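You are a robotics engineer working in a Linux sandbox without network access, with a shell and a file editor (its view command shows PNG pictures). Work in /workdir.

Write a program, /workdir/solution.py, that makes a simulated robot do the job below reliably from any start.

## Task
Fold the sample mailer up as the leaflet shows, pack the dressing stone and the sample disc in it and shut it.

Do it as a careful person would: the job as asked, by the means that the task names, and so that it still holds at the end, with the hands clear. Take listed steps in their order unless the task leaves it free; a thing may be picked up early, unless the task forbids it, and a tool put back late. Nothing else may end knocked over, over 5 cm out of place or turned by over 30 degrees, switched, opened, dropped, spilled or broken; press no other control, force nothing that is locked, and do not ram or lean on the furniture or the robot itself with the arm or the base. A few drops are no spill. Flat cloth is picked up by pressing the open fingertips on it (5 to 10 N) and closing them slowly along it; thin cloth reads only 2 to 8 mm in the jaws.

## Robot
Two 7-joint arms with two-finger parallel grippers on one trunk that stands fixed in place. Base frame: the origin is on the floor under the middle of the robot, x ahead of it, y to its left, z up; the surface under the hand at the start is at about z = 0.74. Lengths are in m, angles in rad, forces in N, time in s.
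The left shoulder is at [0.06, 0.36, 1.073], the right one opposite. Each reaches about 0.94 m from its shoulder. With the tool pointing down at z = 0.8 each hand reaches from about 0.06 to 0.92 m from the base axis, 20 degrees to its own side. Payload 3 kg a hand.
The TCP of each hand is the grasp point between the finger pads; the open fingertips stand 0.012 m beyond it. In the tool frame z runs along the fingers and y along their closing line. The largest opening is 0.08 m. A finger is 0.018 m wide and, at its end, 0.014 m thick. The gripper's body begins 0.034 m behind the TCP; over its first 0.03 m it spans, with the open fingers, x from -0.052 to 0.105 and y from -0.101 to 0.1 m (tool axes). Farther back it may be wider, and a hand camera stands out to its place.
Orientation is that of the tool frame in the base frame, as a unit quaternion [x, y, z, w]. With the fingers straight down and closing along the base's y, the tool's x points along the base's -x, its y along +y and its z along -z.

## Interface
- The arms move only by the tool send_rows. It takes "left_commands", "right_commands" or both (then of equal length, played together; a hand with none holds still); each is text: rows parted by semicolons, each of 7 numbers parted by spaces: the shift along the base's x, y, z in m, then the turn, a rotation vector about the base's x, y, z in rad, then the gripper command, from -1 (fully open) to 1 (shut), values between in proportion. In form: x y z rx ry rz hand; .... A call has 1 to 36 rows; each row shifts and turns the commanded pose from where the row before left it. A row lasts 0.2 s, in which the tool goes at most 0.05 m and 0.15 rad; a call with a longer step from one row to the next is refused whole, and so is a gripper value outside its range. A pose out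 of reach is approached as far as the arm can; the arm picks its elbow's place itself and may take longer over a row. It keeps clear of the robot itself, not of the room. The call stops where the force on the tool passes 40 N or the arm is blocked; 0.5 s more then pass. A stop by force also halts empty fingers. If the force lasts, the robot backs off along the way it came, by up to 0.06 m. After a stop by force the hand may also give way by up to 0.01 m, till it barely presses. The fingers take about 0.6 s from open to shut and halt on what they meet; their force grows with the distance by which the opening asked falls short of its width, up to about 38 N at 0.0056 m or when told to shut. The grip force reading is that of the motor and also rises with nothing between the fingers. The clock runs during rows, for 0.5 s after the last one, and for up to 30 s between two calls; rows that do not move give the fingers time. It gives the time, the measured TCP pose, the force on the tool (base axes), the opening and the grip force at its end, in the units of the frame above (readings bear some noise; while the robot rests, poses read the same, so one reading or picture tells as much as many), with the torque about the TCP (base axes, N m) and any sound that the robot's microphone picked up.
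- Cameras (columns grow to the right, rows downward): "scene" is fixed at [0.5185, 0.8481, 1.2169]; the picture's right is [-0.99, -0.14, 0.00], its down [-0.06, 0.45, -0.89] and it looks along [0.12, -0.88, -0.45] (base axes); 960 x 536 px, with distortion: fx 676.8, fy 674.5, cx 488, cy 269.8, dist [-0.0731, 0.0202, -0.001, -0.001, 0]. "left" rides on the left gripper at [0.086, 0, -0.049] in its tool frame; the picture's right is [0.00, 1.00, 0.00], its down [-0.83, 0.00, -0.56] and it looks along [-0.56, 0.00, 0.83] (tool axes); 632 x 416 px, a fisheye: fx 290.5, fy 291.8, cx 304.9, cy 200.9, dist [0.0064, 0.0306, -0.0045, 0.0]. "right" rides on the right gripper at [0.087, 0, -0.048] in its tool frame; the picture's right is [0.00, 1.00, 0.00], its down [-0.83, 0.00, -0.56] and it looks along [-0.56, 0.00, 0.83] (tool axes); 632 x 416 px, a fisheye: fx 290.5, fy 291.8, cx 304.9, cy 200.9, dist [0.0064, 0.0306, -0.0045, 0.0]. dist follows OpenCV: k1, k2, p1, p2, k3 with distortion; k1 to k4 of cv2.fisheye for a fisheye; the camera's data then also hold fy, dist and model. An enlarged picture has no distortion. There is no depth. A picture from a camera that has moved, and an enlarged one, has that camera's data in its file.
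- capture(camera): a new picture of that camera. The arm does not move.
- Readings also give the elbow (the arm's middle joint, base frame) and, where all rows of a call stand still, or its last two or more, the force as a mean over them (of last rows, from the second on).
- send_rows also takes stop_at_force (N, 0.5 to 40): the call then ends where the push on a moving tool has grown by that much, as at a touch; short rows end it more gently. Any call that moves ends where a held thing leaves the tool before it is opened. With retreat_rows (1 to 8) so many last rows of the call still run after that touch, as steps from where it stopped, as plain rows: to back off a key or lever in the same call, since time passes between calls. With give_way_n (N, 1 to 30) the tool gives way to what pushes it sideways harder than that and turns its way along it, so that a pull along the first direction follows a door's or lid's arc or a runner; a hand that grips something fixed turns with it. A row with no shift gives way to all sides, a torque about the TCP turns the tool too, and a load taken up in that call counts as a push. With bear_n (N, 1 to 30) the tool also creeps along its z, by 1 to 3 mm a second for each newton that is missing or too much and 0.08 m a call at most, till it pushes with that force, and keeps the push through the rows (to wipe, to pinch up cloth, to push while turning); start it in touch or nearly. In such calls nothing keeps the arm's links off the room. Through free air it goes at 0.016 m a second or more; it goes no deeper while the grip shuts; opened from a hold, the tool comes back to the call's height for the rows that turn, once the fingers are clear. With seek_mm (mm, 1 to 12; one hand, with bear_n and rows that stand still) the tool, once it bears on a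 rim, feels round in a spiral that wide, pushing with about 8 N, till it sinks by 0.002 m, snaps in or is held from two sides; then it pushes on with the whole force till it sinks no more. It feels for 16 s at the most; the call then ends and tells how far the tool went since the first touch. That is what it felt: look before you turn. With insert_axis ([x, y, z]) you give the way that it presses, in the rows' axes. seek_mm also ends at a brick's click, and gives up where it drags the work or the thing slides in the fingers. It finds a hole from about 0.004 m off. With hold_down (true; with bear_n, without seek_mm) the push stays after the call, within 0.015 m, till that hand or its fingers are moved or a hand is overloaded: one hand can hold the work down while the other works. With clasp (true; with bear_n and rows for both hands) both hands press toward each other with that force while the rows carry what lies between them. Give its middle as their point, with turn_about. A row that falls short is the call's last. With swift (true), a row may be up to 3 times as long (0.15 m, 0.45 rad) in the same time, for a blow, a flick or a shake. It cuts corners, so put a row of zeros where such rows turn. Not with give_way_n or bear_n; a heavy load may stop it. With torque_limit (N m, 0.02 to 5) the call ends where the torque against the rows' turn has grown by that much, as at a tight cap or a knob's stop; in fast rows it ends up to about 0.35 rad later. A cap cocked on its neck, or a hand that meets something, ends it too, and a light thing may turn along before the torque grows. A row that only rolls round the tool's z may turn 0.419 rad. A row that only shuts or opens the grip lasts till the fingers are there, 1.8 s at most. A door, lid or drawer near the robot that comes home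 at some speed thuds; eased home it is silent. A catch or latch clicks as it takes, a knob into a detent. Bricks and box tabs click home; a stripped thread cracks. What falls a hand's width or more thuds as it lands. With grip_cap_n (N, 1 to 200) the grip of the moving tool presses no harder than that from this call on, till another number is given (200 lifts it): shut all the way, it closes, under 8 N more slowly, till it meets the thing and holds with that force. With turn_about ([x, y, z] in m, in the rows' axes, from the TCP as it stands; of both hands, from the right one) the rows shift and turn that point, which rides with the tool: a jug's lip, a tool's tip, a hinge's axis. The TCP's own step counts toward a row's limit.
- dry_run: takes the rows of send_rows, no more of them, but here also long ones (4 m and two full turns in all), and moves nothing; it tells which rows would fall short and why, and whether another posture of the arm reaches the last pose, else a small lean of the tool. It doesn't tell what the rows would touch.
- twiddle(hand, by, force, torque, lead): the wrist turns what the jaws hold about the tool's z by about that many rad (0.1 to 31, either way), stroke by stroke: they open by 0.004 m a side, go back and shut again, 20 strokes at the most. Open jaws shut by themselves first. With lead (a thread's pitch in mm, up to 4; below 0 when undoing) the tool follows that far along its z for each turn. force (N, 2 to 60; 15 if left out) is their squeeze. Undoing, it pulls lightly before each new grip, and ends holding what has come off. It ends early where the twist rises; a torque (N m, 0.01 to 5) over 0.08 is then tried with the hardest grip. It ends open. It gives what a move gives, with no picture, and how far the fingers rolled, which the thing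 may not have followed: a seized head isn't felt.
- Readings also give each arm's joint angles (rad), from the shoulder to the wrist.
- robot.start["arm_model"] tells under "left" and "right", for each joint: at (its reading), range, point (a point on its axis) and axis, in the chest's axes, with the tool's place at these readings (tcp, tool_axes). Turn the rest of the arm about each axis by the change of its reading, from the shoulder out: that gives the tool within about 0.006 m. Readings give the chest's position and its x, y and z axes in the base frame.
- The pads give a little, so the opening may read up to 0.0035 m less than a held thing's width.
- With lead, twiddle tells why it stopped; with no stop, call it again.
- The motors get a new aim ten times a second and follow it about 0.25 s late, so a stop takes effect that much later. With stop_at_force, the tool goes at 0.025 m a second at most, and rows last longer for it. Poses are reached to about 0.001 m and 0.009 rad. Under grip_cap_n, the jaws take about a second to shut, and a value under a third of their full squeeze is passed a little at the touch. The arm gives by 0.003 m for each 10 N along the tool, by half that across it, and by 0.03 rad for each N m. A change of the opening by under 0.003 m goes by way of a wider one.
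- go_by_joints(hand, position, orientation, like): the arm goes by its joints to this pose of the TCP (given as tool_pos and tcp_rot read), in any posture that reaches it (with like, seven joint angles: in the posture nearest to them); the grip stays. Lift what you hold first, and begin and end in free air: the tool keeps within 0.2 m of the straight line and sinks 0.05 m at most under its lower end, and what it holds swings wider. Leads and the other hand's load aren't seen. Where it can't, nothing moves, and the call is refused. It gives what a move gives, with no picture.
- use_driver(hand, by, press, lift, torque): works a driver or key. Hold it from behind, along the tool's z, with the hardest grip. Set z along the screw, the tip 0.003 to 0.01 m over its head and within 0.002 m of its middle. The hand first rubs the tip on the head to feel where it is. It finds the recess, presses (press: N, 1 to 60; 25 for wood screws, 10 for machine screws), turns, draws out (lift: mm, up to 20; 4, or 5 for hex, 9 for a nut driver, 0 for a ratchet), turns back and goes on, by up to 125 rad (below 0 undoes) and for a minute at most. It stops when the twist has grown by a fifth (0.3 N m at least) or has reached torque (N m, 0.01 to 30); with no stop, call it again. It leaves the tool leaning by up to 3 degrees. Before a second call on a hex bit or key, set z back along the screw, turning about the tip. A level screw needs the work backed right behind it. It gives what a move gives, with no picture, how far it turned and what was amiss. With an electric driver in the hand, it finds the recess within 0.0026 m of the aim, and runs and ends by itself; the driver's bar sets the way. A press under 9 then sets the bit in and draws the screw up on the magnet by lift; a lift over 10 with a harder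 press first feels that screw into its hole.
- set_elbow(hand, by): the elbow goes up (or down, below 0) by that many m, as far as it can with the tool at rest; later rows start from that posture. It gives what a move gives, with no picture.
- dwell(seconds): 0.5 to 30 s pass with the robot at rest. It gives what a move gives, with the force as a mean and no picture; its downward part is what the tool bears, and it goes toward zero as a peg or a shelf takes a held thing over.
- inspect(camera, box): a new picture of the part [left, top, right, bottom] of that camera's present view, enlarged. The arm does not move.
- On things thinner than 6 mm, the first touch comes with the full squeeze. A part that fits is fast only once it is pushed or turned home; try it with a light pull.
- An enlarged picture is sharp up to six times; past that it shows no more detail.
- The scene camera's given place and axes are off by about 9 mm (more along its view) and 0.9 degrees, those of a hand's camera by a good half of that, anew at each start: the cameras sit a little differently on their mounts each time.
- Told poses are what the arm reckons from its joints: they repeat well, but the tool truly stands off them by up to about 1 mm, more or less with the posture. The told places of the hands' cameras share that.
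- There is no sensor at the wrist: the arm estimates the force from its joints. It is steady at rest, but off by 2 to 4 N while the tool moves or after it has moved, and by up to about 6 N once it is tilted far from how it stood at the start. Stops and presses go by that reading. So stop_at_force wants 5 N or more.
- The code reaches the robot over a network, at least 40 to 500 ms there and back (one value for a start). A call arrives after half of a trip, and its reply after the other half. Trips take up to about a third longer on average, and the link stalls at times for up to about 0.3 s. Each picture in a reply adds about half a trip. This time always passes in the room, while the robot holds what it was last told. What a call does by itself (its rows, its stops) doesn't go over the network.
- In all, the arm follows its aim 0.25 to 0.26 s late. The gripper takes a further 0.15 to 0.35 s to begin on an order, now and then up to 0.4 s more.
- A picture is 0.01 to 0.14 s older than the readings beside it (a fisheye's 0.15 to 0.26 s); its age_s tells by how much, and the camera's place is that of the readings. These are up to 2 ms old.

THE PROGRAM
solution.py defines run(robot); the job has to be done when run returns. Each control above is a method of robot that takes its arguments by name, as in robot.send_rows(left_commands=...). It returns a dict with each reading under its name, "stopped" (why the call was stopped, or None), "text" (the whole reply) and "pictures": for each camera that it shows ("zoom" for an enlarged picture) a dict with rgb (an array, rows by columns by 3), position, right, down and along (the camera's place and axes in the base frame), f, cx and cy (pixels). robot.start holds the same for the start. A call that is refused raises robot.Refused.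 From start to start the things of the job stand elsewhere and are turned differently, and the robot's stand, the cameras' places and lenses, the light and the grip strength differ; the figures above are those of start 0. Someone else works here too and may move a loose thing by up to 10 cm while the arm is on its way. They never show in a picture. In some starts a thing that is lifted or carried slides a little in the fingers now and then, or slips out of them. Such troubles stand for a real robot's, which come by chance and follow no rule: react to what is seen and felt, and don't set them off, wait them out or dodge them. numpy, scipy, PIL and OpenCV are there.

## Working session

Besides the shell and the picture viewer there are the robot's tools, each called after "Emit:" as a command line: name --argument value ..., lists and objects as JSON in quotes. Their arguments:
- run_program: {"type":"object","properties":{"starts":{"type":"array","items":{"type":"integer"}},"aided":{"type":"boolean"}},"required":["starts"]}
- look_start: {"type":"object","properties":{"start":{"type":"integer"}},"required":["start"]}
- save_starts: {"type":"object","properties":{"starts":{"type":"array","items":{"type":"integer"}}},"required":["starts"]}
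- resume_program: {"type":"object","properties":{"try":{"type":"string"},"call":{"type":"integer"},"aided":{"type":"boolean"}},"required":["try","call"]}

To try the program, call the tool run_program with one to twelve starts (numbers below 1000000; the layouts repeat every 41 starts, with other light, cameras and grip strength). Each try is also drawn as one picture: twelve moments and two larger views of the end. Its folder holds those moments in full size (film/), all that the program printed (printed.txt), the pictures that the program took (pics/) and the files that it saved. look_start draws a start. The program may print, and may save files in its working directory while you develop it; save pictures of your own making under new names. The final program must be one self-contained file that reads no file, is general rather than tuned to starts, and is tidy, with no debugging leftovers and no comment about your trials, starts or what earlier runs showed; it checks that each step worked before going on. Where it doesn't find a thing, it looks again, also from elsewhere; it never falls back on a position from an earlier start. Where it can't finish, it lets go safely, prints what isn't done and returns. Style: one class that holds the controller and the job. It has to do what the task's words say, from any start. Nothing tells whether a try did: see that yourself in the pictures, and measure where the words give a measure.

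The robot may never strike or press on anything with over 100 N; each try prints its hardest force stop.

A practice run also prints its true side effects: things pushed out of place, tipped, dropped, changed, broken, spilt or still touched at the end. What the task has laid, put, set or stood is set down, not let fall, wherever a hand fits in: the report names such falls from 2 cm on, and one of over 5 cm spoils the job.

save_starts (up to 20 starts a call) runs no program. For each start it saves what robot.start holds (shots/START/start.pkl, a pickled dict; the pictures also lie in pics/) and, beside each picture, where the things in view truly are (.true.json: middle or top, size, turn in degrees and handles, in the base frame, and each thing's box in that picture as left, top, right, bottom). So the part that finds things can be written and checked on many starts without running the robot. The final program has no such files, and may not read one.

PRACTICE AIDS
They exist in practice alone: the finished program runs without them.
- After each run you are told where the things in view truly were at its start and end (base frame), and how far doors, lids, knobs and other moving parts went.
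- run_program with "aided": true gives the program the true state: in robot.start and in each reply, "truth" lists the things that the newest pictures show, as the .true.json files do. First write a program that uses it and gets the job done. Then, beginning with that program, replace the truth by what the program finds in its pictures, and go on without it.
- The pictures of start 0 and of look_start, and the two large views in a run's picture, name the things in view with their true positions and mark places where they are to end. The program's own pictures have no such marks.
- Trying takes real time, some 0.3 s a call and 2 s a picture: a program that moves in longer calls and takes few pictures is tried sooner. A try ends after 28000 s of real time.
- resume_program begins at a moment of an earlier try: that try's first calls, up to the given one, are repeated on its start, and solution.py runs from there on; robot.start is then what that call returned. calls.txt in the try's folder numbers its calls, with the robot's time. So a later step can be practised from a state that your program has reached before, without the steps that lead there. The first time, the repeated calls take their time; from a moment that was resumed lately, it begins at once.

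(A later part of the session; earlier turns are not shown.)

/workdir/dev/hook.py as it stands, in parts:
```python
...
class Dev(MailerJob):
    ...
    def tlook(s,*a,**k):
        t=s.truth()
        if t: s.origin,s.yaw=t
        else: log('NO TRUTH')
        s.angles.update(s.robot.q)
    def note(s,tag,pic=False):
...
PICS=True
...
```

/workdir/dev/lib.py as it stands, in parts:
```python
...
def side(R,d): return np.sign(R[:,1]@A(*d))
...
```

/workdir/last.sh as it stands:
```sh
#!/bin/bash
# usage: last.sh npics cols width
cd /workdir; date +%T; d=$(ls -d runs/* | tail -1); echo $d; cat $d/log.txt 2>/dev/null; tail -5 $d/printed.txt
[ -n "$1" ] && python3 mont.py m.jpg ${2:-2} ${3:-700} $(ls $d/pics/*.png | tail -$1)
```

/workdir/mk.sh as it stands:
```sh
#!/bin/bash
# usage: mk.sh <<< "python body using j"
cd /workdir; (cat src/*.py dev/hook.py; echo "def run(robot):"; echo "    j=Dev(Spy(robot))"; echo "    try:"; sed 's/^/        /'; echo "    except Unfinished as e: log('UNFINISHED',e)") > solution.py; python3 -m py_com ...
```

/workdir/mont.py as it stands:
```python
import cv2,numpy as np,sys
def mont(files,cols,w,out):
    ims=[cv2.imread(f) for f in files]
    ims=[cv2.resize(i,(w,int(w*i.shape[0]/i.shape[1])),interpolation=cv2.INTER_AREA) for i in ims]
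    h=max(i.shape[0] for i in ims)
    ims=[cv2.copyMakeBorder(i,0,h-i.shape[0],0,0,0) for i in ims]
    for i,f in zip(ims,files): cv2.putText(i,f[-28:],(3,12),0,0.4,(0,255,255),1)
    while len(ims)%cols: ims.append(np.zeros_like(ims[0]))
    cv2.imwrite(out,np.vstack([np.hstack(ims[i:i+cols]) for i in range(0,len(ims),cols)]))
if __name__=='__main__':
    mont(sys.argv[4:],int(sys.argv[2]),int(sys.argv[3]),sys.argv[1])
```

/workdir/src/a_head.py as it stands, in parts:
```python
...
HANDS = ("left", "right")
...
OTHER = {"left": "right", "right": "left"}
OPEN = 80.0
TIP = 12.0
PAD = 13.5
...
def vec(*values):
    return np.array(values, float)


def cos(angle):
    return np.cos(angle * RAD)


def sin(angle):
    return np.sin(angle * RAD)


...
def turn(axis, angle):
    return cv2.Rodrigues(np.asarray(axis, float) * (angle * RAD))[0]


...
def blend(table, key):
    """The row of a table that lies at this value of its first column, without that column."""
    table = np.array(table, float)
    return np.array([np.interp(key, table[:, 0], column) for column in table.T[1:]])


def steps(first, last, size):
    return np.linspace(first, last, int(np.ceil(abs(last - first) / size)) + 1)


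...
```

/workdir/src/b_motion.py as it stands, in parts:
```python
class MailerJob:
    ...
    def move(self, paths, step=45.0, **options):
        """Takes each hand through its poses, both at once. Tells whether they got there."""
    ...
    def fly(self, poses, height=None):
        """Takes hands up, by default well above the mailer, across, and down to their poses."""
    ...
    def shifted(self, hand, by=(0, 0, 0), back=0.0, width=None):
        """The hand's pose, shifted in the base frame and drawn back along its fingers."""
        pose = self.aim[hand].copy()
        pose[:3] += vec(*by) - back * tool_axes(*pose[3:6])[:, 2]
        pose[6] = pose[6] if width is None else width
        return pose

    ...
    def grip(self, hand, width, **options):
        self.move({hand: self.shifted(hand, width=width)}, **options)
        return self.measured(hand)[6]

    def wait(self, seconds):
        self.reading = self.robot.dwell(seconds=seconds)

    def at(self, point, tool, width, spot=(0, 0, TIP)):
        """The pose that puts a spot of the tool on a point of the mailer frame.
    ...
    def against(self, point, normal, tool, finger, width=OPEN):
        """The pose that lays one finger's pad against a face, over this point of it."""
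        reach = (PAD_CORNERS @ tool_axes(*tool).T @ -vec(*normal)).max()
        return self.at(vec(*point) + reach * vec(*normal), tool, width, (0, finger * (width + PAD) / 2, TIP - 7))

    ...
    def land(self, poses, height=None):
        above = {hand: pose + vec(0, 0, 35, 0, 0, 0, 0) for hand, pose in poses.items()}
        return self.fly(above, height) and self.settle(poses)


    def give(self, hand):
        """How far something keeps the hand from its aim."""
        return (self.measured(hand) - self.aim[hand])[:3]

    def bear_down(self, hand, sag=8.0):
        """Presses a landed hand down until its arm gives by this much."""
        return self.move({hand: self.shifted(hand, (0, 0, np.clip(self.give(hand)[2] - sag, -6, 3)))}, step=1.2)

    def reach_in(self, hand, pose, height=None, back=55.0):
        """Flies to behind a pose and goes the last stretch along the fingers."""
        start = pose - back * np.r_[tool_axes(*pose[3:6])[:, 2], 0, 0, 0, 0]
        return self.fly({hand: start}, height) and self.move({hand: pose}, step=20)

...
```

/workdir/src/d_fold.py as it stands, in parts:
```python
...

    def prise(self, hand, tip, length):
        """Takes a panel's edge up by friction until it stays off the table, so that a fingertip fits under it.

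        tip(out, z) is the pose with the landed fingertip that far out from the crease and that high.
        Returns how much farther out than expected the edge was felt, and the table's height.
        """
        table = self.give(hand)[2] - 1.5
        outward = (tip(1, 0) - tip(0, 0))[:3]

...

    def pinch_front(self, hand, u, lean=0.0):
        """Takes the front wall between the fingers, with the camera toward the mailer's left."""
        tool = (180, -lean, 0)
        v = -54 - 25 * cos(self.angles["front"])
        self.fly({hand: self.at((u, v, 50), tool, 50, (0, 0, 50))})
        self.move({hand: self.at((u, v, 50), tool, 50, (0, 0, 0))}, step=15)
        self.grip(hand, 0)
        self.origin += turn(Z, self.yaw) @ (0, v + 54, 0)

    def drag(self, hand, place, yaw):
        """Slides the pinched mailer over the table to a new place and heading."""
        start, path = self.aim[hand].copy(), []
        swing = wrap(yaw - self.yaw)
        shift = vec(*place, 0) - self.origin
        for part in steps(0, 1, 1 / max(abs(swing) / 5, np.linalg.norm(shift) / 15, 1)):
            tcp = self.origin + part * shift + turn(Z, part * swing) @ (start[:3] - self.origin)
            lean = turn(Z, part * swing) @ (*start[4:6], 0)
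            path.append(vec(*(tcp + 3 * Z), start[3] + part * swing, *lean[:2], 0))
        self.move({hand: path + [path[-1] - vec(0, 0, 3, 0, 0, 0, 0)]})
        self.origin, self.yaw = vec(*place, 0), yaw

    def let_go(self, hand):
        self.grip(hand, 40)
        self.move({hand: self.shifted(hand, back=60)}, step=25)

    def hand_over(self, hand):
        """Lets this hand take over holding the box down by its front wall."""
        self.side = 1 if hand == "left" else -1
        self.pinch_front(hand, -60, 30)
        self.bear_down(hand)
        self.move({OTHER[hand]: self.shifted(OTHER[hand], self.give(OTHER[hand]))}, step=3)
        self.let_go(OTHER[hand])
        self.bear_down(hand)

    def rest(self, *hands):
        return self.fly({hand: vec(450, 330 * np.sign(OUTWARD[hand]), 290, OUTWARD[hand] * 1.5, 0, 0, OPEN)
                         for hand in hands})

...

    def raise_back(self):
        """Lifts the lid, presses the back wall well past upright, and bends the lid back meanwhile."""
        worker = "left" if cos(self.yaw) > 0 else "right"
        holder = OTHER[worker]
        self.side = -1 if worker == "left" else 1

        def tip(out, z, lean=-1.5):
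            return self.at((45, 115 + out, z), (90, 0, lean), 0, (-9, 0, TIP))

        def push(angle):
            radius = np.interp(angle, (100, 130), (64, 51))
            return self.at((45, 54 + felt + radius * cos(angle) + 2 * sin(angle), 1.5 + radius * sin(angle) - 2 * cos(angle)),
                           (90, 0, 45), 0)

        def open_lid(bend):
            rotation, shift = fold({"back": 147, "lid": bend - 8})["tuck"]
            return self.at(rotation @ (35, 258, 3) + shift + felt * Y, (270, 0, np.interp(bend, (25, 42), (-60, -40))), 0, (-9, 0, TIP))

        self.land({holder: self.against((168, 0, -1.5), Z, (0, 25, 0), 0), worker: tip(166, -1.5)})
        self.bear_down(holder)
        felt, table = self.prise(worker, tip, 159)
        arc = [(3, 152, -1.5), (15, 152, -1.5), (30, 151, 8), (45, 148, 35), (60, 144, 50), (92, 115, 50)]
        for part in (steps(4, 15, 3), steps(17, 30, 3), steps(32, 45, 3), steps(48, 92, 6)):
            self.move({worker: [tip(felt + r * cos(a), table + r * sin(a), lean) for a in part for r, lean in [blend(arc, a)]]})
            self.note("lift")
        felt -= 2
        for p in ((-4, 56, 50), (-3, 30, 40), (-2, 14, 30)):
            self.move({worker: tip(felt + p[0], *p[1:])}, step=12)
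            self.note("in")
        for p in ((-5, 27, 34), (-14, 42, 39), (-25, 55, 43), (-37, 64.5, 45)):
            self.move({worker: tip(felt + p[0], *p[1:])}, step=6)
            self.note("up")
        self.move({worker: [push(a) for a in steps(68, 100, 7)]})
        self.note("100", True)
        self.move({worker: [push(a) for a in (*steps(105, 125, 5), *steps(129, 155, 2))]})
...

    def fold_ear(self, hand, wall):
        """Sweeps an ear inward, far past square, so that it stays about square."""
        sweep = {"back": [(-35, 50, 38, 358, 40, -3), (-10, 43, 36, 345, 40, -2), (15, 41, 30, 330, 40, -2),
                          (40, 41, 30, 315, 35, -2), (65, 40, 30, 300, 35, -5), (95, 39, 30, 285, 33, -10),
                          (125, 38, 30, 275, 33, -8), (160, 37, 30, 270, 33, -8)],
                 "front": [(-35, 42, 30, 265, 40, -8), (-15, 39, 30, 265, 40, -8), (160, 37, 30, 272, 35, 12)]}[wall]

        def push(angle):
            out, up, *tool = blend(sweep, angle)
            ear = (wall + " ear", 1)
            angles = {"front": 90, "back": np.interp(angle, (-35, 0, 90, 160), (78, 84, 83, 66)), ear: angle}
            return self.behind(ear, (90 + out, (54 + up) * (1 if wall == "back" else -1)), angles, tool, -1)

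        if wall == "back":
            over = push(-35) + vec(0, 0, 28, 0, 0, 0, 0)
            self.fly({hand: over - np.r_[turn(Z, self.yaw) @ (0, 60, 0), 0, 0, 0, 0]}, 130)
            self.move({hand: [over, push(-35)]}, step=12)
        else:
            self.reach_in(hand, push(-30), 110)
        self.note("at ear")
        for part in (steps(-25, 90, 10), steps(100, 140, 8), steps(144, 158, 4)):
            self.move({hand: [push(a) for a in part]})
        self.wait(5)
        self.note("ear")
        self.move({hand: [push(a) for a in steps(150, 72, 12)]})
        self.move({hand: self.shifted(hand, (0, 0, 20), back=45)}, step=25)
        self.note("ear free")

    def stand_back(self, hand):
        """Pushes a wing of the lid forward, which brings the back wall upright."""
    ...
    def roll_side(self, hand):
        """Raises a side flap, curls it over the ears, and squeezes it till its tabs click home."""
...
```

```bash
cd /workdir && cat runs/039_start16/log.txt; cat runs/039_start16/calls.txt | cut -c1-150 | sed -n 14,26p; grep -h -E "edge|up t|probe" runs/02[7-9]*/log.txt | cut -c1-170
```

```text
#6 edge table 0.1 felt -1.1 t=46  d=[0.3 1.8] -0.5 tilt0 |l e=[-0.4 -1.9  1. ] F=[ 0 -6  1] lw=78.9 |r e=[-0.4 -0.4  7.9] F=[ 2  6 22]
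#7 up t=50  d=[0.  3.5] -1.0 tilt0 |r e=[-0.5 -0.1  7.9] F=[ 2  6 22]
#8 released t=51  d=[0.  3.3] -1.0 tilt0 |r e=[-0.5 -0.1  7.9] F=[ 3  6 22]
#10 probe None t=55  d=[-0.   3.2] -0.9 tilt0 |r e=[-0.5 -0.2  7.9] F=[ 3  5 21]
#12 edge table 0.1 felt -4.5 t=58  d=[0.  5.2] -1.6 tilt0 |l e=[-1.  -2.7  0.8] F=[ -1 -10   1] lw=78.5 |r e=[-0.8  0.6  7.8] F=[ 3  5 22]
#13 up t=62  d=[0.1 6.1] -1.7 tilt0 |r e=[-0.8  0.8  7.8] F=[ 2  7 22]
#14 released t=63  d=[0. 6.] -1.7 tilt0 |r e=[-0.8  0.7  7.8] F=[ 3  7 22]
#16 probe None t=66  d=[0.1 5.7] -1.6 tilt0 |r e=[-0.8  0.6  7.8] F=[ 3  7 22]
14 31.4 s send_rows
15 33.4 s send_rows
16 33.4 s capture
17 39.8 s send_rows
18 42.1 s send_rows
19 43.3 s send_rows
20 44.4 s send_rows
21 46.4 s send_rows
22 49.9 s send_rows
23 51.2 s send_rows
24 53.4 s send_rows
25 54.6 s send_rows
26 56.3 s send_rows
#6 edge skim 1.2 felt -1.4 t=45  d=[-1.1  1.3] 0.4 tilt0 |l e=[ 0.4 -2.6  1.2] F=[ 1 -8  2] lw=78.9 |r e=[-1.2  1.1  6.6] F=[ 2  5 11]
#17 edge skim 1.4 felt -0.4 t=78  d=[ 0.3 -1. ] 0.4 tilt0 |l e=[0.5 1.1 6.3] F=[ 2 -3 17] |r e=[-0.3  3.6  0.7] F=[-1 11  0]
#27 up t=98 back=-2 lid=2 tuck=82 Ro=-2 d=[ 1.3 -8.8] 2.4 tilt0 |l e=[0.7 0.4 6.5] F=[ 2 -6 18]
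#28 up t=99 back=-2 lid=4 tuck=90 Ro=-2 d=[ 1.3 -8.9] 2.4 tilt0 |l e=[0.7 0.4 6.5] F=[ 3 -5 18] |r e=[-0.   0.8  1.8] F=[ 1  6 -1]
#29 up t=100 lid=8 tuck=98 d=[ 1.3 -9. ] 2.4 tilt0 |l e=[0.6 0.4 6.5] F=[ 2 -4 18] |r e=[-0.3  2.8  1.2] F=[2 7 0]
#30 up t=101 lid=12 tuck=124 d=[  1.2 -10.1] 2.8 tilt0 |l e=[0.6 0.4 6.5] F=[ 3 -4 18] |r e=[-0.9  3.6  1.7] F=[0 9 0]
#8 edge table -0.1 felt -9.6 t=47  d=[-2.9 10.2] 0.8 tilt0
#10 up t=50 front=4 d=[-3.6 14. ] 1.3 tilt1
#22 edge table 0.2 felt 0.0 t=84 front=7 d=[-0.6 -0.1] 0.0 tilt0 |l e=[-0.4 -0.1  7.8] F=[ 1 -2 21] |r e=[-0.9  3.  -0.5] F=[-1  8 -2]
#24 up t=87 front=7 lid=2 d=[-0.5 -1.3] 0.4 tilt0 |l e=[-0.3 -0.4  7.8] F=[ 2 -4 21] |r e=[-1.9  4.4 -0. ] F=[-3 11 -1]
#33 up t=103 front=7 d=[-0.5 -2. ] 0.5 tilt0 |l e=[-0.3 -0.3  7.8] F=[ 1 -5 21]
#34 up t=104 front=7 d=[-0.5 -2. ] 0.5 tilt0 |l e=[-0.3 -0.3  7.8] F=[ 1 -5 22]
#35 up t=106 front=7 d=[-0.5 -1.9] 0.5 tilt0 |l e=[-0.3 -0.3  7.8] F=[ 1 -3 22]
#36 up t=107 front=7 d=[-0.5 -1.9] 0.5 tilt0 |l e=[-0.3 -0.3  7.8] F=[ 1 -3 21]
#6 edge table 0.4 felt -1.0 t=48  d=[-0.3  1.6] -0.6 tilt0 |l e=[-0.5 -2.   0.5] F=[-1 -7  1] lw=78.9 |r e=[-0.8  0.   7.9] F=[ 2  5 21]
#7 up t=52 front=26 Ri=2 d=[0.4 8.8] -2.5 tilt3 |l e=[-1.5 -3.6  0.3] F=[-4 -9 -1] lw=78.5 |r e=[-0.9  1.2  7.9] F=[ 3  8 22]
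#10 probe 53.4798139854137 t=56 front=7 d=[-0.2  7.9] -2.3 tilt0 |l e=[ 0.1 -3.3  0.6] F=[ 1 -7  2] lw=78.9 |r e=[-1.   0.9  8. ] F=[ 2  6 22]
#21 edge table 0.3 felt 0.0 t=90 front=83 d=[-0.2 -0.6] 0.1 tilt0 |l e=[0.  0.6 7.9] F=[ 4  0 18] |r e=[-0.7  3.   0. ] F=[-1  9  0]
#22 up t=95 front=83 lid=32 tuck=10 d=[-0.1 -3.9] 0.9 tilt0 |l e=[-0.  -0.7  8.1] F=[ 3 -3 18] |r e=[-1.4  2.6  1.3] F=[-1 10  1]
#24 probe 155.3257510580401 t=98 front=83 lid=8 d=[-0.6 -3.7] 0.7 tilt0 |l e=[-0.3 -0.6  8. ] F=[ 3 -3 19] |r e=[-0.7  4.   0.6] F=[ 0 11 -1]
#31 up t=110 front=82 back=3 lid=37 tuck=3 Ro=-2 d=[  6.1 -88.7] 7.9 tilt1
#32 up t=112 front=82 back=3 lid=40 tuck=2 d=[  6.5 -91. ] 8.5 tilt0
#33 up t=113 front=82 back=4 lid=43 tuck=2 d=[  7.  -93.4] 9.3 tilt0
#34 up t=114 front=82 back=6 lid=46 tuck=2 d=[  7.8 -96.7] 10.1 tilt0
```

```bash
cd /workdir && cp src/d_fold.py dev/d_fold_old1.py
python3 - <<'E'
s=open('src/d_fold.py').read()
a=s.index('    def prise'); b=s.index('    def pinch_front')
s=s[:a]+'''    def tip_floor(self, worker, holder):
        """Holds the back wall down and swings the floor up by its far edge, so that the front wall stands free."""
        length = 168.4

        def tip(out, z):
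            return self.at((30, 54 - out, z), (180, 0, 1), OPEN, (0, OPEN / 2 + PAD, TIP))

        def hold(lean):
            return self.at((30, 79, sunk), (90, 0, lean), 0, (8, 0, TIP))

        sunk = 1.5
        self.land({holder: hold(3), worker: tip(length + 7, -1.5)})
        table = self.give(worker)[2] - 1.5
        sunk += self.give(holder)[2] - 7.5
        self.move({holder: hold(3), worker: tip(length + 7, table + 0.9)}, step=1.2)
        out = length + 4
        while out > length - 10:
            out -= 1.5
            self.move({worker: tip(out, table + 0.9)}, step=2)
            push = self.give(worker) @ (tip(1, 0) - tip(0, 0))[:3]
            if push > 0.6:
                break
        self.note("edge table %.1f out %.1f push %.1f" % (table, out - length, push))
        radius = out - 1.7 * (3.2 - push)
        self.move({worker: [tip(out, table - 1.2), tip(radius, table - 0.8)]}, step=1.2)
        self.note("seated")
        for part in ((0.5, 1, 2, 3.5, 5, 7.5, 10), steps(12, 20, 2.5), steps(22, 40, 3)):
            self.move({worker: [tip(radius * cos(a), table + radius * sin(a)) for a in part]})
            self.note("up")
        for part in (steps(43, 60, 3), steps(63, 82, 3)):
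            self.move({worker: [tip(radius * cos(a), table + radius * sin(a)) for a in part], holder: [hold(0.7 * (a - 38)) for a in part]})
            self.note("up")
        self.wait(4)
        self.note("top", True)
        self.move({worker: [tip(r * cos(a), r * sin(a)) for a in steps(80, 35, 5) for r in [np.interp(a, (35, 50), (length + 15, radius))]]})
        self.note("released")

    def raise_front(self):
        """Bends the front wall up and presses it well past upright, so that it stays up."""
        worker = "right" if cos(self.yaw) > 0 else "left"
        holder = OTHER[worker]
        self.side = -1 if worker == "right" else 1
        self.tip_floor(worker, holder)

        def pinch(floor, wall, width=0):
            point = vec(30, 54 - 108 * cos(floor) - 44 * cos(wall), 1.5 + 108 * sin(floor) + 44 * sin(wall))
            return self.at(point, (180, 0, wall - 90), width, (0, 0, 0))

        def push(angle):
            radius, lean = blend([(90, 51, 1.5), (150, 50, -4)], angle)
            return self.at((45, -53 - radius * cos(angle) - 1.5 * sin(angle), 2.5 + radius * sin(angle)),
                           (180, 0, lean), OPEN, (0, OPEN / 2 + PAD, TIP))

        self.reach_in(worker, pinch(38, 38, OPEN), 60, 45)
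        self.note("astride", True)
        self.grip(worker, 0)
        self.note("pinched")
        self.move({holder: self.shifted(holder, back=50)}, step=15)
        self.fly({holder: self.against((168, 60, 190), Z, (0, 25, 0), 0)}, 190)
        for part in (steps(0, 0.5, 0.05), steps(0.55, 1, 0.05)):
            self.move({worker: [pinch(38 * (1 - p), 38 + 52 * p) for p in part]})
            self.note("bend")
        self.land({holder: self.against((168, 0, -1.5), Z, (0, 25, 0), 0)}, 60)
        self.bear_down(holder)
        self.let_go(worker)
        self.fly({worker: push(30)}, 90)
        self.note("behind")
        self.move({worker: [push(a) for a in (*steps(38, 125, 8), *steps(129, 154, 2.5))]})
        self.wait(10)
        self.note("over")
        self.move({worker: [push(a) for a in steps(145, 72, 8)]})
        self.move({hand: self.shifted(hand, (0, 0, 100)) for hand in HANDS})
        self.note("free", True)

'''+s[b:]
a=s.index('    def raise_back'); b=s.index('    def fold_ear')
s=s[:a]+'''    def raise_back(self):
        """Swings the lid up and presses the back wall well past upright, so that it stays up."""
        worker = "left" if cos(self.yaw) > 0 else "right"
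        holder = OTHER[worker]
        self.side = -1 if worker == "left" else 1

        def push(angle, radius=None):
            far, lean = blend([(30, 203, 60), (88, 195, 48), (122, 70, 35), (150, 70, 20)], angle)
            radius = radius or far
            return self.at((45, 54 + radius * cos(angle) + 1.5 * sin(angle), 1.5 + radius * sin(angle) - 1.5 * cos(angle)),
                           (90, 0, lean), 0, (-8.5, 0, TIP))

        start = self.angles["back"] - 8
        self.land({holder: self.against((168, 0, -1.5), Z, (0, 25, 0), 0)})
        self.bear_down(holder)
        self.reach_in(worker, push(start), back=45)
        self.note("under")
        for part in (steps(start, 88, 5), steps(91, 122, 3), steps(126, 151, 2.5)):
            self.move({worker: [push(a) for a in part]})
            self.note("back")
        self.wait(12)
        self.note("over", True)
        self.move({worker: [push(a) for a in steps(145, 72, 4)]})
        self.move({hand: self.shifted(hand, back=60) for hand in HANDS}, step=20)
        self.note("free")

'''+s[b:]
open('src/d_fold.py','w').write(s)
E
./mk.sh <<'E'
j.robot.capture(camera='scene'); j.tlook(); j.raise_front()
j.tlook()
if j.angles['front']<70: return
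j.rest(*HANDS); j.raise_back()
E
```

```text
(no output)
```

Emit:
resume_program --try "026_start16" --call 15 --aided true

```text
start 16: the program ran to its end; ended at 156 s after 49 calls; force stops 0; side effects: none; picture: runs/040_start16/film.png
truly, at the start (base frame, m): sample mailer middle [0.529, 0.054, 0.741], turned -108.0 degrees; dressing stone middle [0.575, -0.263, 0.748], turned 28.0 degrees; sample mailer inside top [0.533, 0.053, 0.743], turned -108.0 degrees; sample disc middle [0.755, 0.285, 0.748], turned 93.0 degrees; sample mailer right inner wall middle [0.471, -0.128, 0.741], turned to 0.0 degrees (shut 90.0, open 0.0); sample mailer right wall top middle [0.481, -0.096, 0.741], turned to 0.0 degrees (shut 90.0, open 0.0); sample mailer left front ear middle [0.485, 0.188, 0.741], turned to -0.0 degrees (shut 90.0, open 0.0); sample mailer right outer wall middle [0.492, -0.064, 0.741], turned to -0.0 degrees (shut 90.0, open 0.0); sample mailer right back ear middle [0.574, -0.079, 0.741], turned to 0.0 degrees (shut 90.0, open 0.0); sample mailer left wall top middle [0.577, 0.205, 0.741], turned to 0.0 degrees (shut 90.0, open 0.0); sample mailer left inner wall middle [0.588, 0.236, 0.741], turned to 0.0 degrees (shut 90.0, open 0.0); sample mailer left outer wall middle [0.567, 0.172, 0.741], turned to -0.0 degrees (shut 90.0, open 0.0); sample mailer right front ear middle [0.416, -0.029, 0.741], turned to -0.0 degrees (shut 90.0, open 0.0); sample mailer right lid wing middle [0.658, -0.096, 0.741], turned to 0.0 degrees (shut 90.0, open 0.0); sample mailer front wall middle [0.449, 0.08, 0.741], turned to 0.0 degrees (shut 90.0, open 0.0); sample mailer left back ear middle [0.643, 0.137, 0.741], turned to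 0.0 degrees (shut 90.0, open 0.0)
truly, at the end (base frame, m): sample mailer middle [0.584, -0.007, 0.742], turned -177.0 degrees; dressing stone middle [0.46, -0.45, 0.748], turned 45.0 degrees; sample mailer right inner wall middle [0.393, -0.017, 0.742], turned to 0.4 degrees (shut 90.0, open 0.0); sample mailer right wall top middle [0.427, -0.015, 0.742], turned to -0.4 degrees (shut 90.0, open 0.0); sample mailer right outer wall middle [0.46, -0.013, 0.742], turned to 0.0 degrees (shut 90.0, open 0.0); sample mailer right back ear middle [0.474, -0.073, 0.77], turned to -12.9 degrees (shut 90.0, open 0.0); sample mailer right front ear middle [0.468, 0.048, 0.77], turned to -12.6 degrees (shut 90.0, open 0.0); sample mailer right lid wing middle [0.483, -0.07, 0.855], turned to 0.2 degrees (shut 90.0, open 0.0); sample mailer tuck flap middle [0.587, -0.066, 0.934], turned to 0.7 degrees (shut 90.0, open 0.0); sample mailer lid middle [0.587, -0.065, 0.855], turned to 1.4 degrees (shut 90.0, open 0.0); sample mailer back wall middle [0.587, -0.062, 0.772], turned to 87.3 degrees (shut 90.0, open 0.0); sample mailer front wall middle [0.581, 0.049, 0.772], turned to 86.9 degrees (shut 90.0, open 0.0); sample mailer left lid wing middle [0.691, -0.059, 0.855], turned to 0.1 degrees (shut 90.0, open 0.0); sample mailer left back ear middle [0.7, -0.061, 0.77], turned to -12.9 degrees (shut 90.0, open 0.0); sample mailer left front ear middle [0.694, 0.06, 0.77], turned to -12.6 degrees (shut 90.0, open 0.0); sample mailer left outer wall middle [0.708, 0.0, 0.742], turned to 0.0 degrees (shut 90.0, open 0.0)
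truly, parts that move: sample mailer right inner wall turns from 90 (shut) to 0 (open) degrees: 0 at the start, 0 to 0.9 on the way, 0.4 at the end; sample mailer right wall top turns from 90 (shut) to 0 (open) degrees: 0 at the start, -0.6 to 0.1 on the way, -0.4 at the end; sample mailer left front ear turns from 90 (shut) to 0 (open) degrees: -0 at the start, -27.8 to 0.5 on the way, -12.6 at the end; sample mailer right outer wall turns from 90 (shut) to 0 (open) degrees: -0 at the start, -0.9 to 2.5 on the way, 0 at the end; sample mailer right back ear turns from 90 (shut) to 0 (open) degrees: 0 at the start, -27.4 to 0.2 on the way, -12.9 at the end; sample mailer left wall top turns from 90 (shut) to 0 (open) degrees: 0 at the start, -0.3 to 0.1 on the way, 0.1 at the end; sample mailer left inner wall turns from 90 (shut) to 0 (open) degrees: 0 at the start, 0 to 0 on the way, 0 at the end; sample mailer left outer wall turns from 90 (shut) to 0 (open) degrees: -0 at the start, -0 to 2.3 on the way, 0 at the end
```

```bash
cd /workdir && ./last.sh 4 2 700
```

```text
17:54:10
runs/040_start16
#7 edge table 0.2 out -0.5 push 1.1 t=46  d=[-0.9 -0.1] -0.1 tilt0 |l e=[ 0.3 -1.1  1. ] F=[ 1 -5  0] |r e=[-1.1 -0.   7. ] F=[ 5  4 15]
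#8 seated t=48  d=[-1.4  0.7] -0.1 tilt0 |l e=[-0.5 -3.3  2.4] F=[  1 -10   3] lw=78.5 |r e=[-1.8  1.   7.1] F=[ 4  6 13]
#9 up t=50 front=4 back=8 d=[-1.6  1.9] -0.0 tilt8 |l e=[-0.1 -2.8  1. ] F=[ 0 -9  0] lw=78.9 |r e=[-1.9  1.5  7.1] F=[ 4  6 14]
#10 up t=52 front=8 back=16 d=[-1.7  4.6] -0.1 tilt17 |l e=[-0.3 -2.5  1.4] F=[ 0 -7  1] lw=78.9 |r e=[-1.9  1.4  7.4] F=[ 4  6 14]
#11 up t=53 front=9 back=36 Ro=2 Lo=2 d=[-1.8 16.1] -0.3 tilt36 |l e=[-0.3 -1.8  2.3] F=[ 1 -8  4] lw=78.9 |r e=[-2.   1.7  7.4] F=[ 5  6 14]
#12 up t=55 front=9 back=57 Ro=2 Lo=2 d=[-2.  35.4] -0.9 tilt57 |l e=[-0.3 -0.1  4. ] F=[ 2 -4  6] |r e=[-2.3  1.7  7.4] F=[ 4  5 15]
#13 up t=58 front=8 back=79 Ro=2 Lo=2 d=[-2.1 61.4] -2.0 tilt79 |l e=[-0.5  0.5  4.2] F=[ 1 -3  7] |r e=[-2.3  1.8  7.4] F=[ 4  6 15]
#14 top t=62 front=8 back=79 Ro=2 Lo=2 d=[-2.1 61.5] -1.9 tilt79 |l e=[-0.5  0.5  4.2] F=[ 0 -3  8] |r e=[-2.3  1.7  7.4] F=[ 4  7 15]
#17 released t=65 back=39 Ro=2 Lo=2 d=[-1.8 18.3] -0.2 tilt39 |r e=[-2.4  1.   7.5] F=[ 4  6 16]
#19 astride t=70 back=38 Ro=2 Lo=2 d=[-1.8 17.9] -0.2 tilt38 |r e=[-2.5  1.   7.5] F=[ 3  5 15]
#21 pinched t=71 back=38 Ro=2 Lo=2 d=[-1.9 17.2] -0.2 tilt38 lw=2.7 |r e=[-2.5  0.9  7.5] F=[ 3  5 15]
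#24 bend t=81 front=43 back=37 d=[-2.2  7.7] 0.5 tilt19 lw=2.7
#25 bend t=84 front=89 back=37 d=[-2.2  1.4] 0.2 tilt0 lw=2.7
#31 behind t=93 front=50 back=34 d=[-2.2  0.3] 0.2 tilt0 |r e=[-0.3  0.1  7.8] F=[ 3  6 22]
#33 over t=109 front=148 back=34 Rfe=-28 Lfe=-28 d=[-2.9  3.3] -0.6 tilt0 |l e=[-0.4  0.   4.2] F=[ 2 -5  8] |r e=[-0.9  0.   7.7] F=[ 2  5 20]
#35 free t=113 front=88 back=34 Rfe=-13 Lfe=-13 d=[-2.2  2.6] -0.3 tilt0
#42 under t=128 front=88 back=34 Rfe=-13 Lfe=-13 d=[ 0.1 -0. ] -0.0 tilt0 |l e=[-0.  -0.2  7.8] F=[ 1  1 18]
#43 back t=132 front=88 back=83 lid=7 Rfe=-13 Lfe=-13 d=[ 0.  -0.1] -0.0 tilt0 |l e=[-0.  -0.2  7.8] F=[ 2  1 18]
#44 back t=135 front=88 back=122 lid=2 Rfe=-13 Lfe~-13 d=[-0.  -0.2] 0.0 tilt0 |l e=[-0.  -0.1  7.9] F=[ 1  1 18]
#45 back t=137 front=88 back=143 lid=13 Rfe=-13 Rbe=-11 Lfe=-13 Lbe=-11 d=[-0.2 -2.2] 0.5 tilt0 |l e=[-0.3 -0.4  7.9] F=[ 0  1 18] |r e=[-0.9  2.4  6.2] F=[ 4 10 12]
#46 over t=150 front=87 back=148 lid=6 Rfe=-13 Rbe=-27 Lfe=-13 Lbe=-27 d=[-0.1 -2.2] 0.6 tilt0 |l e=[-0.3 -0.5  7.8] F=[ 0  0 19] |r e=[-0.8  0.3  3.1] F=[1 4 5]
#49 free t=156 front=87 back=87 Rfe=-13 Rbe=-13 Lfe=-13 Lbe=-13 d=[ 0.9 -1.8] 0.5 tilt0 |r e=[ 0.   0.1 -0.1] F=[ 1  1 -5]
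```

```bash
cd /workdir && python3 - <<'E'
s=open('src/d_fold.py').read()
s=s.replace("(122, 70, 35), (150, 70, 20)]","(122, 62, 35), (150, 57, 20)]").replace("steps(126, 151, 2.5)","steps(126, 152.5, 2)")
s=s.replace("[tip(out, table - 1.2), tip(radius, table - 0.8)]","[tip(out + 1.7 * push + 0.8, table + z) for z in (0.9, -1)] + [tip(radius, table - 1)]")
open('src/d_fold.py','w').write(s)
E
./mk.sh <<'E'
global PICS; PICS=False
j.robot.capture(camera='scene'); j.tlook(); j.rest('left'); j.side=-1; j.pinch_front('right',-60,30); j.drag('right',(560,0),-90); j.bear_down('right'); j.note('A')
j.fold_ear('left','back'); j.fold_ear('left','front'); j.tlook(); j.hand_over('left'); j.note('swapped'); j.tlook(); j.quiet=[('front ear',-1),('back ear',-1)]
j.fold_ear('right','back'); j.fold_ear('right','front'); j.stand_back('right'); j.tlook(); PICS=True
j.roll_side('right'); j.robot.capture(camera='right')
E
```

```text
(no output)
```

Emit:
resume_program --try "040_start16" --call 64 --aided true

```text
start 16: the program ran to its end; ended at 311 s after 66 calls; force stops 0; side effects: sample box front is still touched; sample box right inner is still touched; picture: runs/041_start16/film.png
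truly, at the start (base frame, m): sample mailer middle [0.529, 0.054, 0.741], turned -108.0 degrees; dressing stone middle [0.575, -0.263, 0.748], turned 28.0 degrees; sample mailer inside top [0.533, 0.053, 0.743], turned -108.0 degrees; sample disc middle [0.755, 0.285, 0.748], turned 93.0 degrees; sample mailer right inner wall middle [0.471, -0.128, 0.741], turned to 0.0 degrees (shut 90.0, open 0.0); sample mailer right wall top middle [0.481, -0.096, 0.741], turned to 0.0 degrees (shut 90.0, open 0.0); sample mailer left front ear middle [0.485, 0.188, 0.741], turned to -0.0 degrees (shut 90.0, open 0.0); sample mailer right outer wall middle [0.492, -0.064, 0.741], turned to -0.0 degrees (shut 90.0, open 0.0); sample mailer right back ear middle [0.574, -0.079, 0.741], turned to 0.0 degrees (shut 90.0, open 0.0); sample mailer left wall top middle [0.577, 0.205, 0.741], turned to 0.0 degrees (shut 90.0, open 0.0); sample mailer left inner wall middle [0.588, 0.236, 0.741], turned to 0.0 degrees (shut 90.0, open 0.0); sample mailer left outer wall middle [0.567, 0.172, 0.741], turned to -0.0 degrees (shut 90.0, open 0.0); sample mailer right front ear middle [0.416, -0.029, 0.741], turned to -0.0 degrees (shut 90.0, open 0.0); sample mailer right lid wing middle [0.658, -0.096, 0.741], turned to 0.0 degrees (shut 90.0, open 0.0); sample mailer front wall middle [0.449, 0.08, 0.741], turned to 0.0 degrees (shut 90.0, open 0.0); sample mailer left back ear middle [0.643, 0.137, 0.741], turned to 0.0 degrees (shut 90.0, open 0.0)
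truly, at the end (base frame, m): sample mailer middle [0.563, 0.002, 0.741], turned -90.0 degrees; dressing stone middle [0.46, -0.45, 0.748], turned 45.0 degrees; sample mailer right wall top middle [0.563, -0.09, 0.803], turned to 89.1 degrees (shut 90.0, open 0.0); sample mailer right front ear middle [0.533, -0.086, 0.771], turned to 93.7 degrees (shut 90.0, open 0.0); sample mailer right inner wall middle [0.563, -0.057, 0.795], turned to 17.7 degrees (shut 90.0, open 0.0); sample mailer left front ear middle [0.533, 0.091, 0.771], turned to 93.8 degrees (shut 90.0, open 0.0); sample mailer right outer wall middle [0.563, -0.092, 0.772], turned to 87.8 degrees (shut 90.0, open 0.0); sample mailer front wall middle [0.509, 0.002, 0.772], turned to 90.1 degrees (shut 90.0, open 0.0); sample mailer left back ear middle [0.596, 0.091, 0.773], turned to 93.0 degrees (shut 90.0, open 0.0); sample mailer left outer wall middle [0.563, 0.126, 0.742], turned to 0.6 degrees (shut 90.0, open 0.0); sample mailer right lid wing middle [0.627, -0.102, 0.855], turned to 1.4 degrees (shut 90.0, open 0.0); sample mailer left wall top middle [0.563, 0.16, 0.742], turned to 0.0 degrees (shut 90.0, open 0.0); sample mailer back wall middle [0.62, 0.003, 0.772], turned to 84.4 degrees (shut 90.0, open 0.0); sample mailer lid middle [0.627, 0.003, 0.855], turned to 0.9 degrees (shut 90.0, open 0.0); sample mailer left lid wing middle [0.627, 0.107, 0.855], turned to 0.0 degrees (shut 90.0, open 0.0); sample mailer left inner wall middle [0.563, 0.193, 0.742], turned to -0.1 degrees (shut 90.0, open 0.0)
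truly, parts that move: sample mailer right inner wall turns from 90 (shut) to 0 (open) degrees: 0 at the start, 0 to 17.7 on the way, 17.7 at the end; sample mailer right wall top turns from 90 (shut) to 0 (open) degrees: 0 at the start, -0.6 to 89.1 on the way, 89.1 at the end; sample mailer left front ear turns from 90 (shut) to 0 (open) degrees: -0 at the start, -27.8 to 160.9 on the way, 93.8 at the end; sample mailer right outer wall turns from 90 (shut) to 0 (open) degrees: -0 at the start, -0.9 to 90.5 on the way, 87.8 at the end; sample mailer right back ear turns from 90 (shut) to 0 (open) degrees: 0 at the start, -27.4 to 159 on the way, 93.1 at the end; sample mailer left wall top turns from 90 (shut) to 0 (open) degrees: 0 at the start, -0.3 to 0.1 on the way, 0 at the end; sample mailer left inner wall turns from 90 (shut) to 0 (open) degrees: 0 at the start, -0.1 to 0 on the way, -0.1 at the end; sample mailer left outer wall turns from 90 (shut) to 0 (open) degrees: -0 at the start, -0 to 2.3 on the way, 0.6 at the end
```

```bash
cd /workdir && ./last.sh 2 2 700
```

```text
18:02:48
runs/041_start16
#8 A t=182 front=91 back=81 Rfe=-13 Rbe=-13 Lfe=-13 Lbe=-13 d=[-0.   0.6] -0.5 tilt0 |r e=[0.1 0.5 6.2] F=[ 1 -4 15] rw=2.7
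#10 at ear t=186 front=91 back=71 Rfe=-13 Rbe=-13 Lfe=-13 Lbe=-13 d=[0.1 1.1] -0.4 tilt0 |r e=[0.1 1.3 6.3] F=[ 2 -4 14] rw=2.7
#14 ear t=199 front=90 back=69 Rfe=-13 Rbe=-13 Lfe=-13 Lbe=159 d=[-0.1  0.9] -0.0 tilt0 |r e=[0.1 1.5 6.3] F=[ 1 -2 14] rw=2.7
#16 ear free t=202 front=90 back=69 Rfe=-13 Rbe=-13 Lfe=-13 Lbe=93 d=[-0.1  1. ] -0.0 tilt0 |r e=[0.1 1.5 6.3] F=[ 2 -3 13] rw=2.7
#18 at ear t=206 front=90 back=69 Rfe=-13 Rbe=-13 Lfe=-13 Lbe=93 d=[-0.2  1. ] 0.0 tilt0 |r e=[0.1 1.5 6.3] F=[ 1 -3 14] rw=2.7
#22 ear t=218 front=90 back=69 Rfe=-13 Rbe=-13 Lfe=160 Lbe=93 d=[-0.2  1.7] -0.1 tilt0 |r e=[0.2 1.8 6.2] F=[ 1 -2 14] rw=2.7
#24 ear free t=221 front=90 back=69 Rfe=-13 Rbe=-13 Lfe=94 Lbe=93 d=[-0.1  1.9] -0.0 tilt0 |r e=[0.2 1.7 6.2] F=[ 3 -1 13] rw=2.7
#32 swapped t=235 front=91 back=69 Rfe=-13 Rbe=-13 Lfe=94 Lbe=93 d=[0.  0.1] 0.0 tilt0 |l e=[-0.   0.2  7.9] F=[-1 -5 16] lw=2.7
#34 at ear t=239 front=90 back=67 Rfe=-13 Rbe=-13 d=[-0.1  0.2] 0.1 tilt0 |l e=[-0.   0.4  7.8] F=[-1 -6 18] lw=2.7
#38 ear t=251 front=90 back=69 Rfe=-13 Rbe=159 d=[-0.4  1.3] 0.4 tilt0 |l e=[-0.2  0.9  7.5] F=[ 1 -4 17] lw=2.7
#40 ear free t=255 front=90 back=69 Rfe=-13 Rbe=93 d=[-0.3  1.4] 0.3 tilt0 |l e=[-0.2  1.   7.4] F=[-1 -3 16] lw=2.7
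#42 at ear t=258 front=90 back=69 Rfe=-13 Rbe=93 d=[-0.3  1.4] 0.3 tilt0 |l e=[-0.2  1.   7.3] F=[ 0 -5 16] lw=2.7
#46 ear t=270 front=90 back=69 Rfe=160 Rbe=93 d=[0.  1.8] 0.2 tilt0 |l e=[0.4 1.4 7. ] F=[ 0 -3 15] lw=2.7
#48 ear free t=274 front=90 back=69 Rfe=94 Rbe=93 d=[0.  1.8] 0.1 tilt0 |l e=[0.4 1.4 6.9] F=[-1 -2 15] lw=2.7
#51 stood t=284 front=90 back=87 Rfe=94 Rbe~93 d=[0. 2.] 0.0 tilt0 |l e=[0.2 1.5 6.7] F=[ 0 -2 14] lw=2.7
#53 lifted t=292 front=71 back=84 Rfe=94 Rbe~93 d=[-0.5  1.2] -0.3 tilt10 lw=2.7
#55 felt 1.6220328005388307 t=294 front=72 back=84 Rfe=94 Rbe~93 d=[-2.8  1. ] -0.4 tilt10 |l e=[-2.2 -0.3  0.3] F=[-4 -2  0] lw=2.7 |r e=[ 1.6  0.5 -0.1] F=[ 7  0 -1]
#57 set down t=298 front=91 back=84 Rfe=94 Rbe~93 Ro=3 Rt=4 Ri=4 d=[-2.9 -1.6] 0.0 tilt0 |l e=[-2.7  0.9  7.5] F=[-5 -6 18] lw=2.7 |r e=[1.9 0.3 0.3] F=[ 9 -1 -1]
#58 up t=300 front=91 back=84 Rfe=94 Rbe~93 Ro=23 Rt=9 Ri=8 d=[-2.9 -1.2] 0.1 tilt0 |l e=[-2.5  0.9  7.5] F=[-4 -4 18] lw=2.7 |r e=[0.4 0.3 0.8] F=[ 5 -1 -2]
#59 up t=303 front=90 back=84 Rfe=94 Rbe=93 Ro=83 Rt=7 Ri=6 d=[-2.8 -1. ] 0.1 tilt0 |l e=[-2.3  0.9  7.4] F=[-5 -4 19] lw=2.7
#60 curl t=305 front=90 back=84 Rfe=94 Rbe=93 Ro=90 Rt=22 Ri=13 d=[-2.7 -0.9] 0.0 tilt0 |l e=[-2.2  1.   7.4] F=[-5 -4 18] lw=2.7
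#61 curl t=306 front=90 back=84 Rfe=94 Rbe=93 Ro=86 Rt=70 Ri=12 d=[-2.5 -0.9] 0.1 tilt0 |l e=[-1.9  1.   7.4] F=[-4 -2 16] lw=2.7
#62 down t=308 front=90 back=84 Rfe=94 Rbe=93 Ro=86 Rt=83 Ri=11 d=[-2.6 -0.9] 0.1 tilt0 |l e=[-1.8  1.   7.4] F=[-3 -3 17] lw=2.7
TEXT #63 ['right hand out of reach, approached as far as the arm can: row 3 (row 3: the arm would meet the other arm; short by 0.003 m and 0.035 rad)']
#63 down t=310 front=90 back=84 Rfe=94 Rbe=93 Ro=88 Rt=89 Ri=18 d=[-2.4 -0.9] 0.1 tilt0 |l e=[-1.7  1.   7.4] F=[-4 -4 17] lw=2.7
TEXT #64 ['right hand out of reach, approached as far as the arm can: row 1 (row 1: the arm would meet the other arm; short by 0.004 m and 0.035 rad)']
#64 STOP t=311 front=90 back=84 Rfe=94 Rbe=93 Ro=88 Rt=89 Ri=18 d=[-2.4 -0.9] 0.1 tilt0 |l e=[0. 0. 0.] F=[-4 -5 19] lw=2.7
UNFINISHED dev stop
```

```bash
cd /workdir && python3 - <<'E'
s=open('src/d_fold.py').read()
a=s.index('    def pinch_front'); b=s.index('    def drag')
s=s[:a]+'''    def pinch_front(self, hand):
        """Takes the end of the front wall between the fingers, with the hand leaning out over the side."""
        self.side = 1 if hand == "left" else -1
        v = -54 - 25 * cos(self.angles["front"])
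        self.reach_in(hand, self.at((-57, v, 53), (180, -42, 0), 50, (0, 0, 0)))
        self.grip(hand, 0)
        self.origin += turn(Z, self.yaw) @ (0, v + 54, 0)

'''+s[b:]
s=s.replace('''        self.side = 1 if hand == "left" else -1
        self.pinch_front(hand, -60, 30)''','''        self.pinch_front(hand)''')
open('src/d_fold.py','w').write(s)
E
./mk.sh <<'E'
j.robot.capture(camera='scene'); j.tlook(); j.aim['left'][6]=0; j.let_go('left'); j.tlook(); j.pinch_front('left'); j.bear_down('left'); j.note('held'); j.tlook()
j.quiet=[('front ear',-1),('back ear',-1)]
j.roll_side('right'); j.robot.capture(camera='right')
E
```

```text
(no output)
```

Emit:
resume_program --try "041_start16" --call 115 --aided true

```text
start 16: the program ran to its end; ended at 330 s after 31 calls; force stops 0; side effects: sample box front is still touched; picture: runs/042_start16/film.png
truly, at the start (base frame, m): sample mailer middle [0.529, 0.054, 0.741], turned -108.0 degrees; dressing stone middle [0.575, -0.263, 0.748], turned 28.0 degrees; sample mailer inside top [0.533, 0.053, 0.743], turned -108.0 degrees; sample disc middle [0.755, 0.285, 0.748], turned 93.0 degrees; sample mailer right inner wall middle [0.471, -0.128, 0.741], turned to 0.0 degrees (shut 90.0, open 0.0); sample mailer right wall top middle [0.481, -0.096, 0.741], turned to 0.0 degrees (shut 90.0, open 0.0); sample mailer left front ear middle [0.485, 0.188, 0.741], turned to -0.0 degrees (shut 90.0, open 0.0); sample mailer right outer wall middle [0.492, -0.064, 0.741], turned to -0.0 degrees (shut 90.0, open 0.0); sample mailer right back ear middle [0.574, -0.079, 0.741], turned to 0.0 degrees (shut 90.0, open 0.0); sample mailer left wall top middle [0.577, 0.205, 0.741], turned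 to 0.0 degrees (shut 90.0, open 0.0); sample mailer left inner wall middle [0.588, 0.236, 0.741], turned to 0.0 degrees (shut 90.0, open 0.0); sample mailer left outer wall middle [0.567, 0.172, 0.741], turned to -0.0 degrees (shut 90.0, open 0.0); sample mailer right front ear middle [0.416, -0.029, 0.741], turned to -0.0 degrees (shut 90.0, open 0.0); sample mailer right lid wing middle [0.658, -0.096, 0.741], turned to 0.0 degrees (shut 90.0, open 0.0); sample mailer front wall middle [0.449, 0.08, 0.741], turned to 0.0 degrees (shut 90.0, open 0.0); sample mailer left back ear middle [0.643, 0.137, 0.741], turned to 0.0 degrees (shut 90.0, open 0.0)
truly, at the end (base frame, m): sample mailer middle [0.564, -0.001, 0.742], turned -91.0 degrees; dressing stone middle [0.46, -0.45, 0.748], turned 45.0 degrees; sample mailer inside top [0.568, -0.001, 0.743], turned -91.0 degrees; sample mailer left front ear middle [0.534, 0.088, 0.771], turned to 93.8 degrees (shut 90.0, open 0.0); sample mailer right wall top middle [0.563, -0.091, 0.803], turned to 77.9 degrees (shut 90.0, open 0.0); sample mailer front wall middle [0.51, 0.0, 0.772], turned to 89.9 degrees (shut 90.0, open 0.0); sample mailer right front ear middle [0.533, -0.091, 0.771], turned to 89.5 degrees (shut 90.0, open 0.0); sample mailer right inner wall middle [0.563, -0.087, 0.774], turned to 101.3 degrees (shut 90.0, open 0.0); sample mailer right outer wall middle [0.563, -0.094, 0.772], turned to 89.6 degrees (shut 90.0, open 0.0); sample mailer right back ear middle [0.595, -0.091, 0.773], turned to 89.5 degrees (shut 90.0, open 0.0); sample mailer left back ear middle [0.597, 0.087, 0.772], turned to 93.0 degrees (shut 90.0, open 0.0); sample mailer right lid wing middle [0.624, -0.106, 0.855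], turned to 1.4 degrees (shut 90.0, open 0.0); sample mailer left outer wall middle [0.565, 0.123, 0.742], turned to 0.5 degrees (shut 90.0, open 0.0); sample mailer left wall top middle [0.565, 0.157, 0.742], turned to 0.0 degrees (shut 90.0, open 0.0); sample mailer back wall middle [0.62, -0.002, 0.772], turned to 85.6 degrees (shut 90.0, open 0.0); sample mailer lid middle [0.626, -0.002, 0.855], turned to 0.7 degrees (shut 90.0, open 0.0)
truly, parts that move: sample mailer right inner wall turns from 90 (shut) to 0 (open) degrees: 0 at the start, 0 to 105.1 on the way, 101.3 at the end; sample mailer right wall top turns from 90 (shut) to 0 (open) degrees: 0 at the start, -0.4 to 97 on the way, 77.9 at the end; sample mailer left front ear turns from 90 (shut) to 0 (open) degrees: -0 at the start, -18.9 to 160.9 on the way, 93.8 at the end; sample mailer right outer wall turns from 90 (shut) to 0 (open) degrees: -0 at the start, -0 to 90.5 on the way, 89.6 at the end; sample mailer right back ear turns from 90 (shut) to 0 (open) degrees: 0 at the start, -13.1 to 159 on the way, 89.5 at the end; sample mailer left wall top turns from 90 (shut) to 0 (open) degrees: 0 at the start, 0 to 0.1 on the way, 0 at the end; sample mailer left inner wall turns from 90 (shut) to 0 (open) degrees: 0 at the start, -0.1 to 0 on the way, -0.1 at the end; sample mailer left outer wall turns from 90 (shut) to 0 (open) degrees: -0 at the start, -0 to 0.7 on the way, 0.5 at the end
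```

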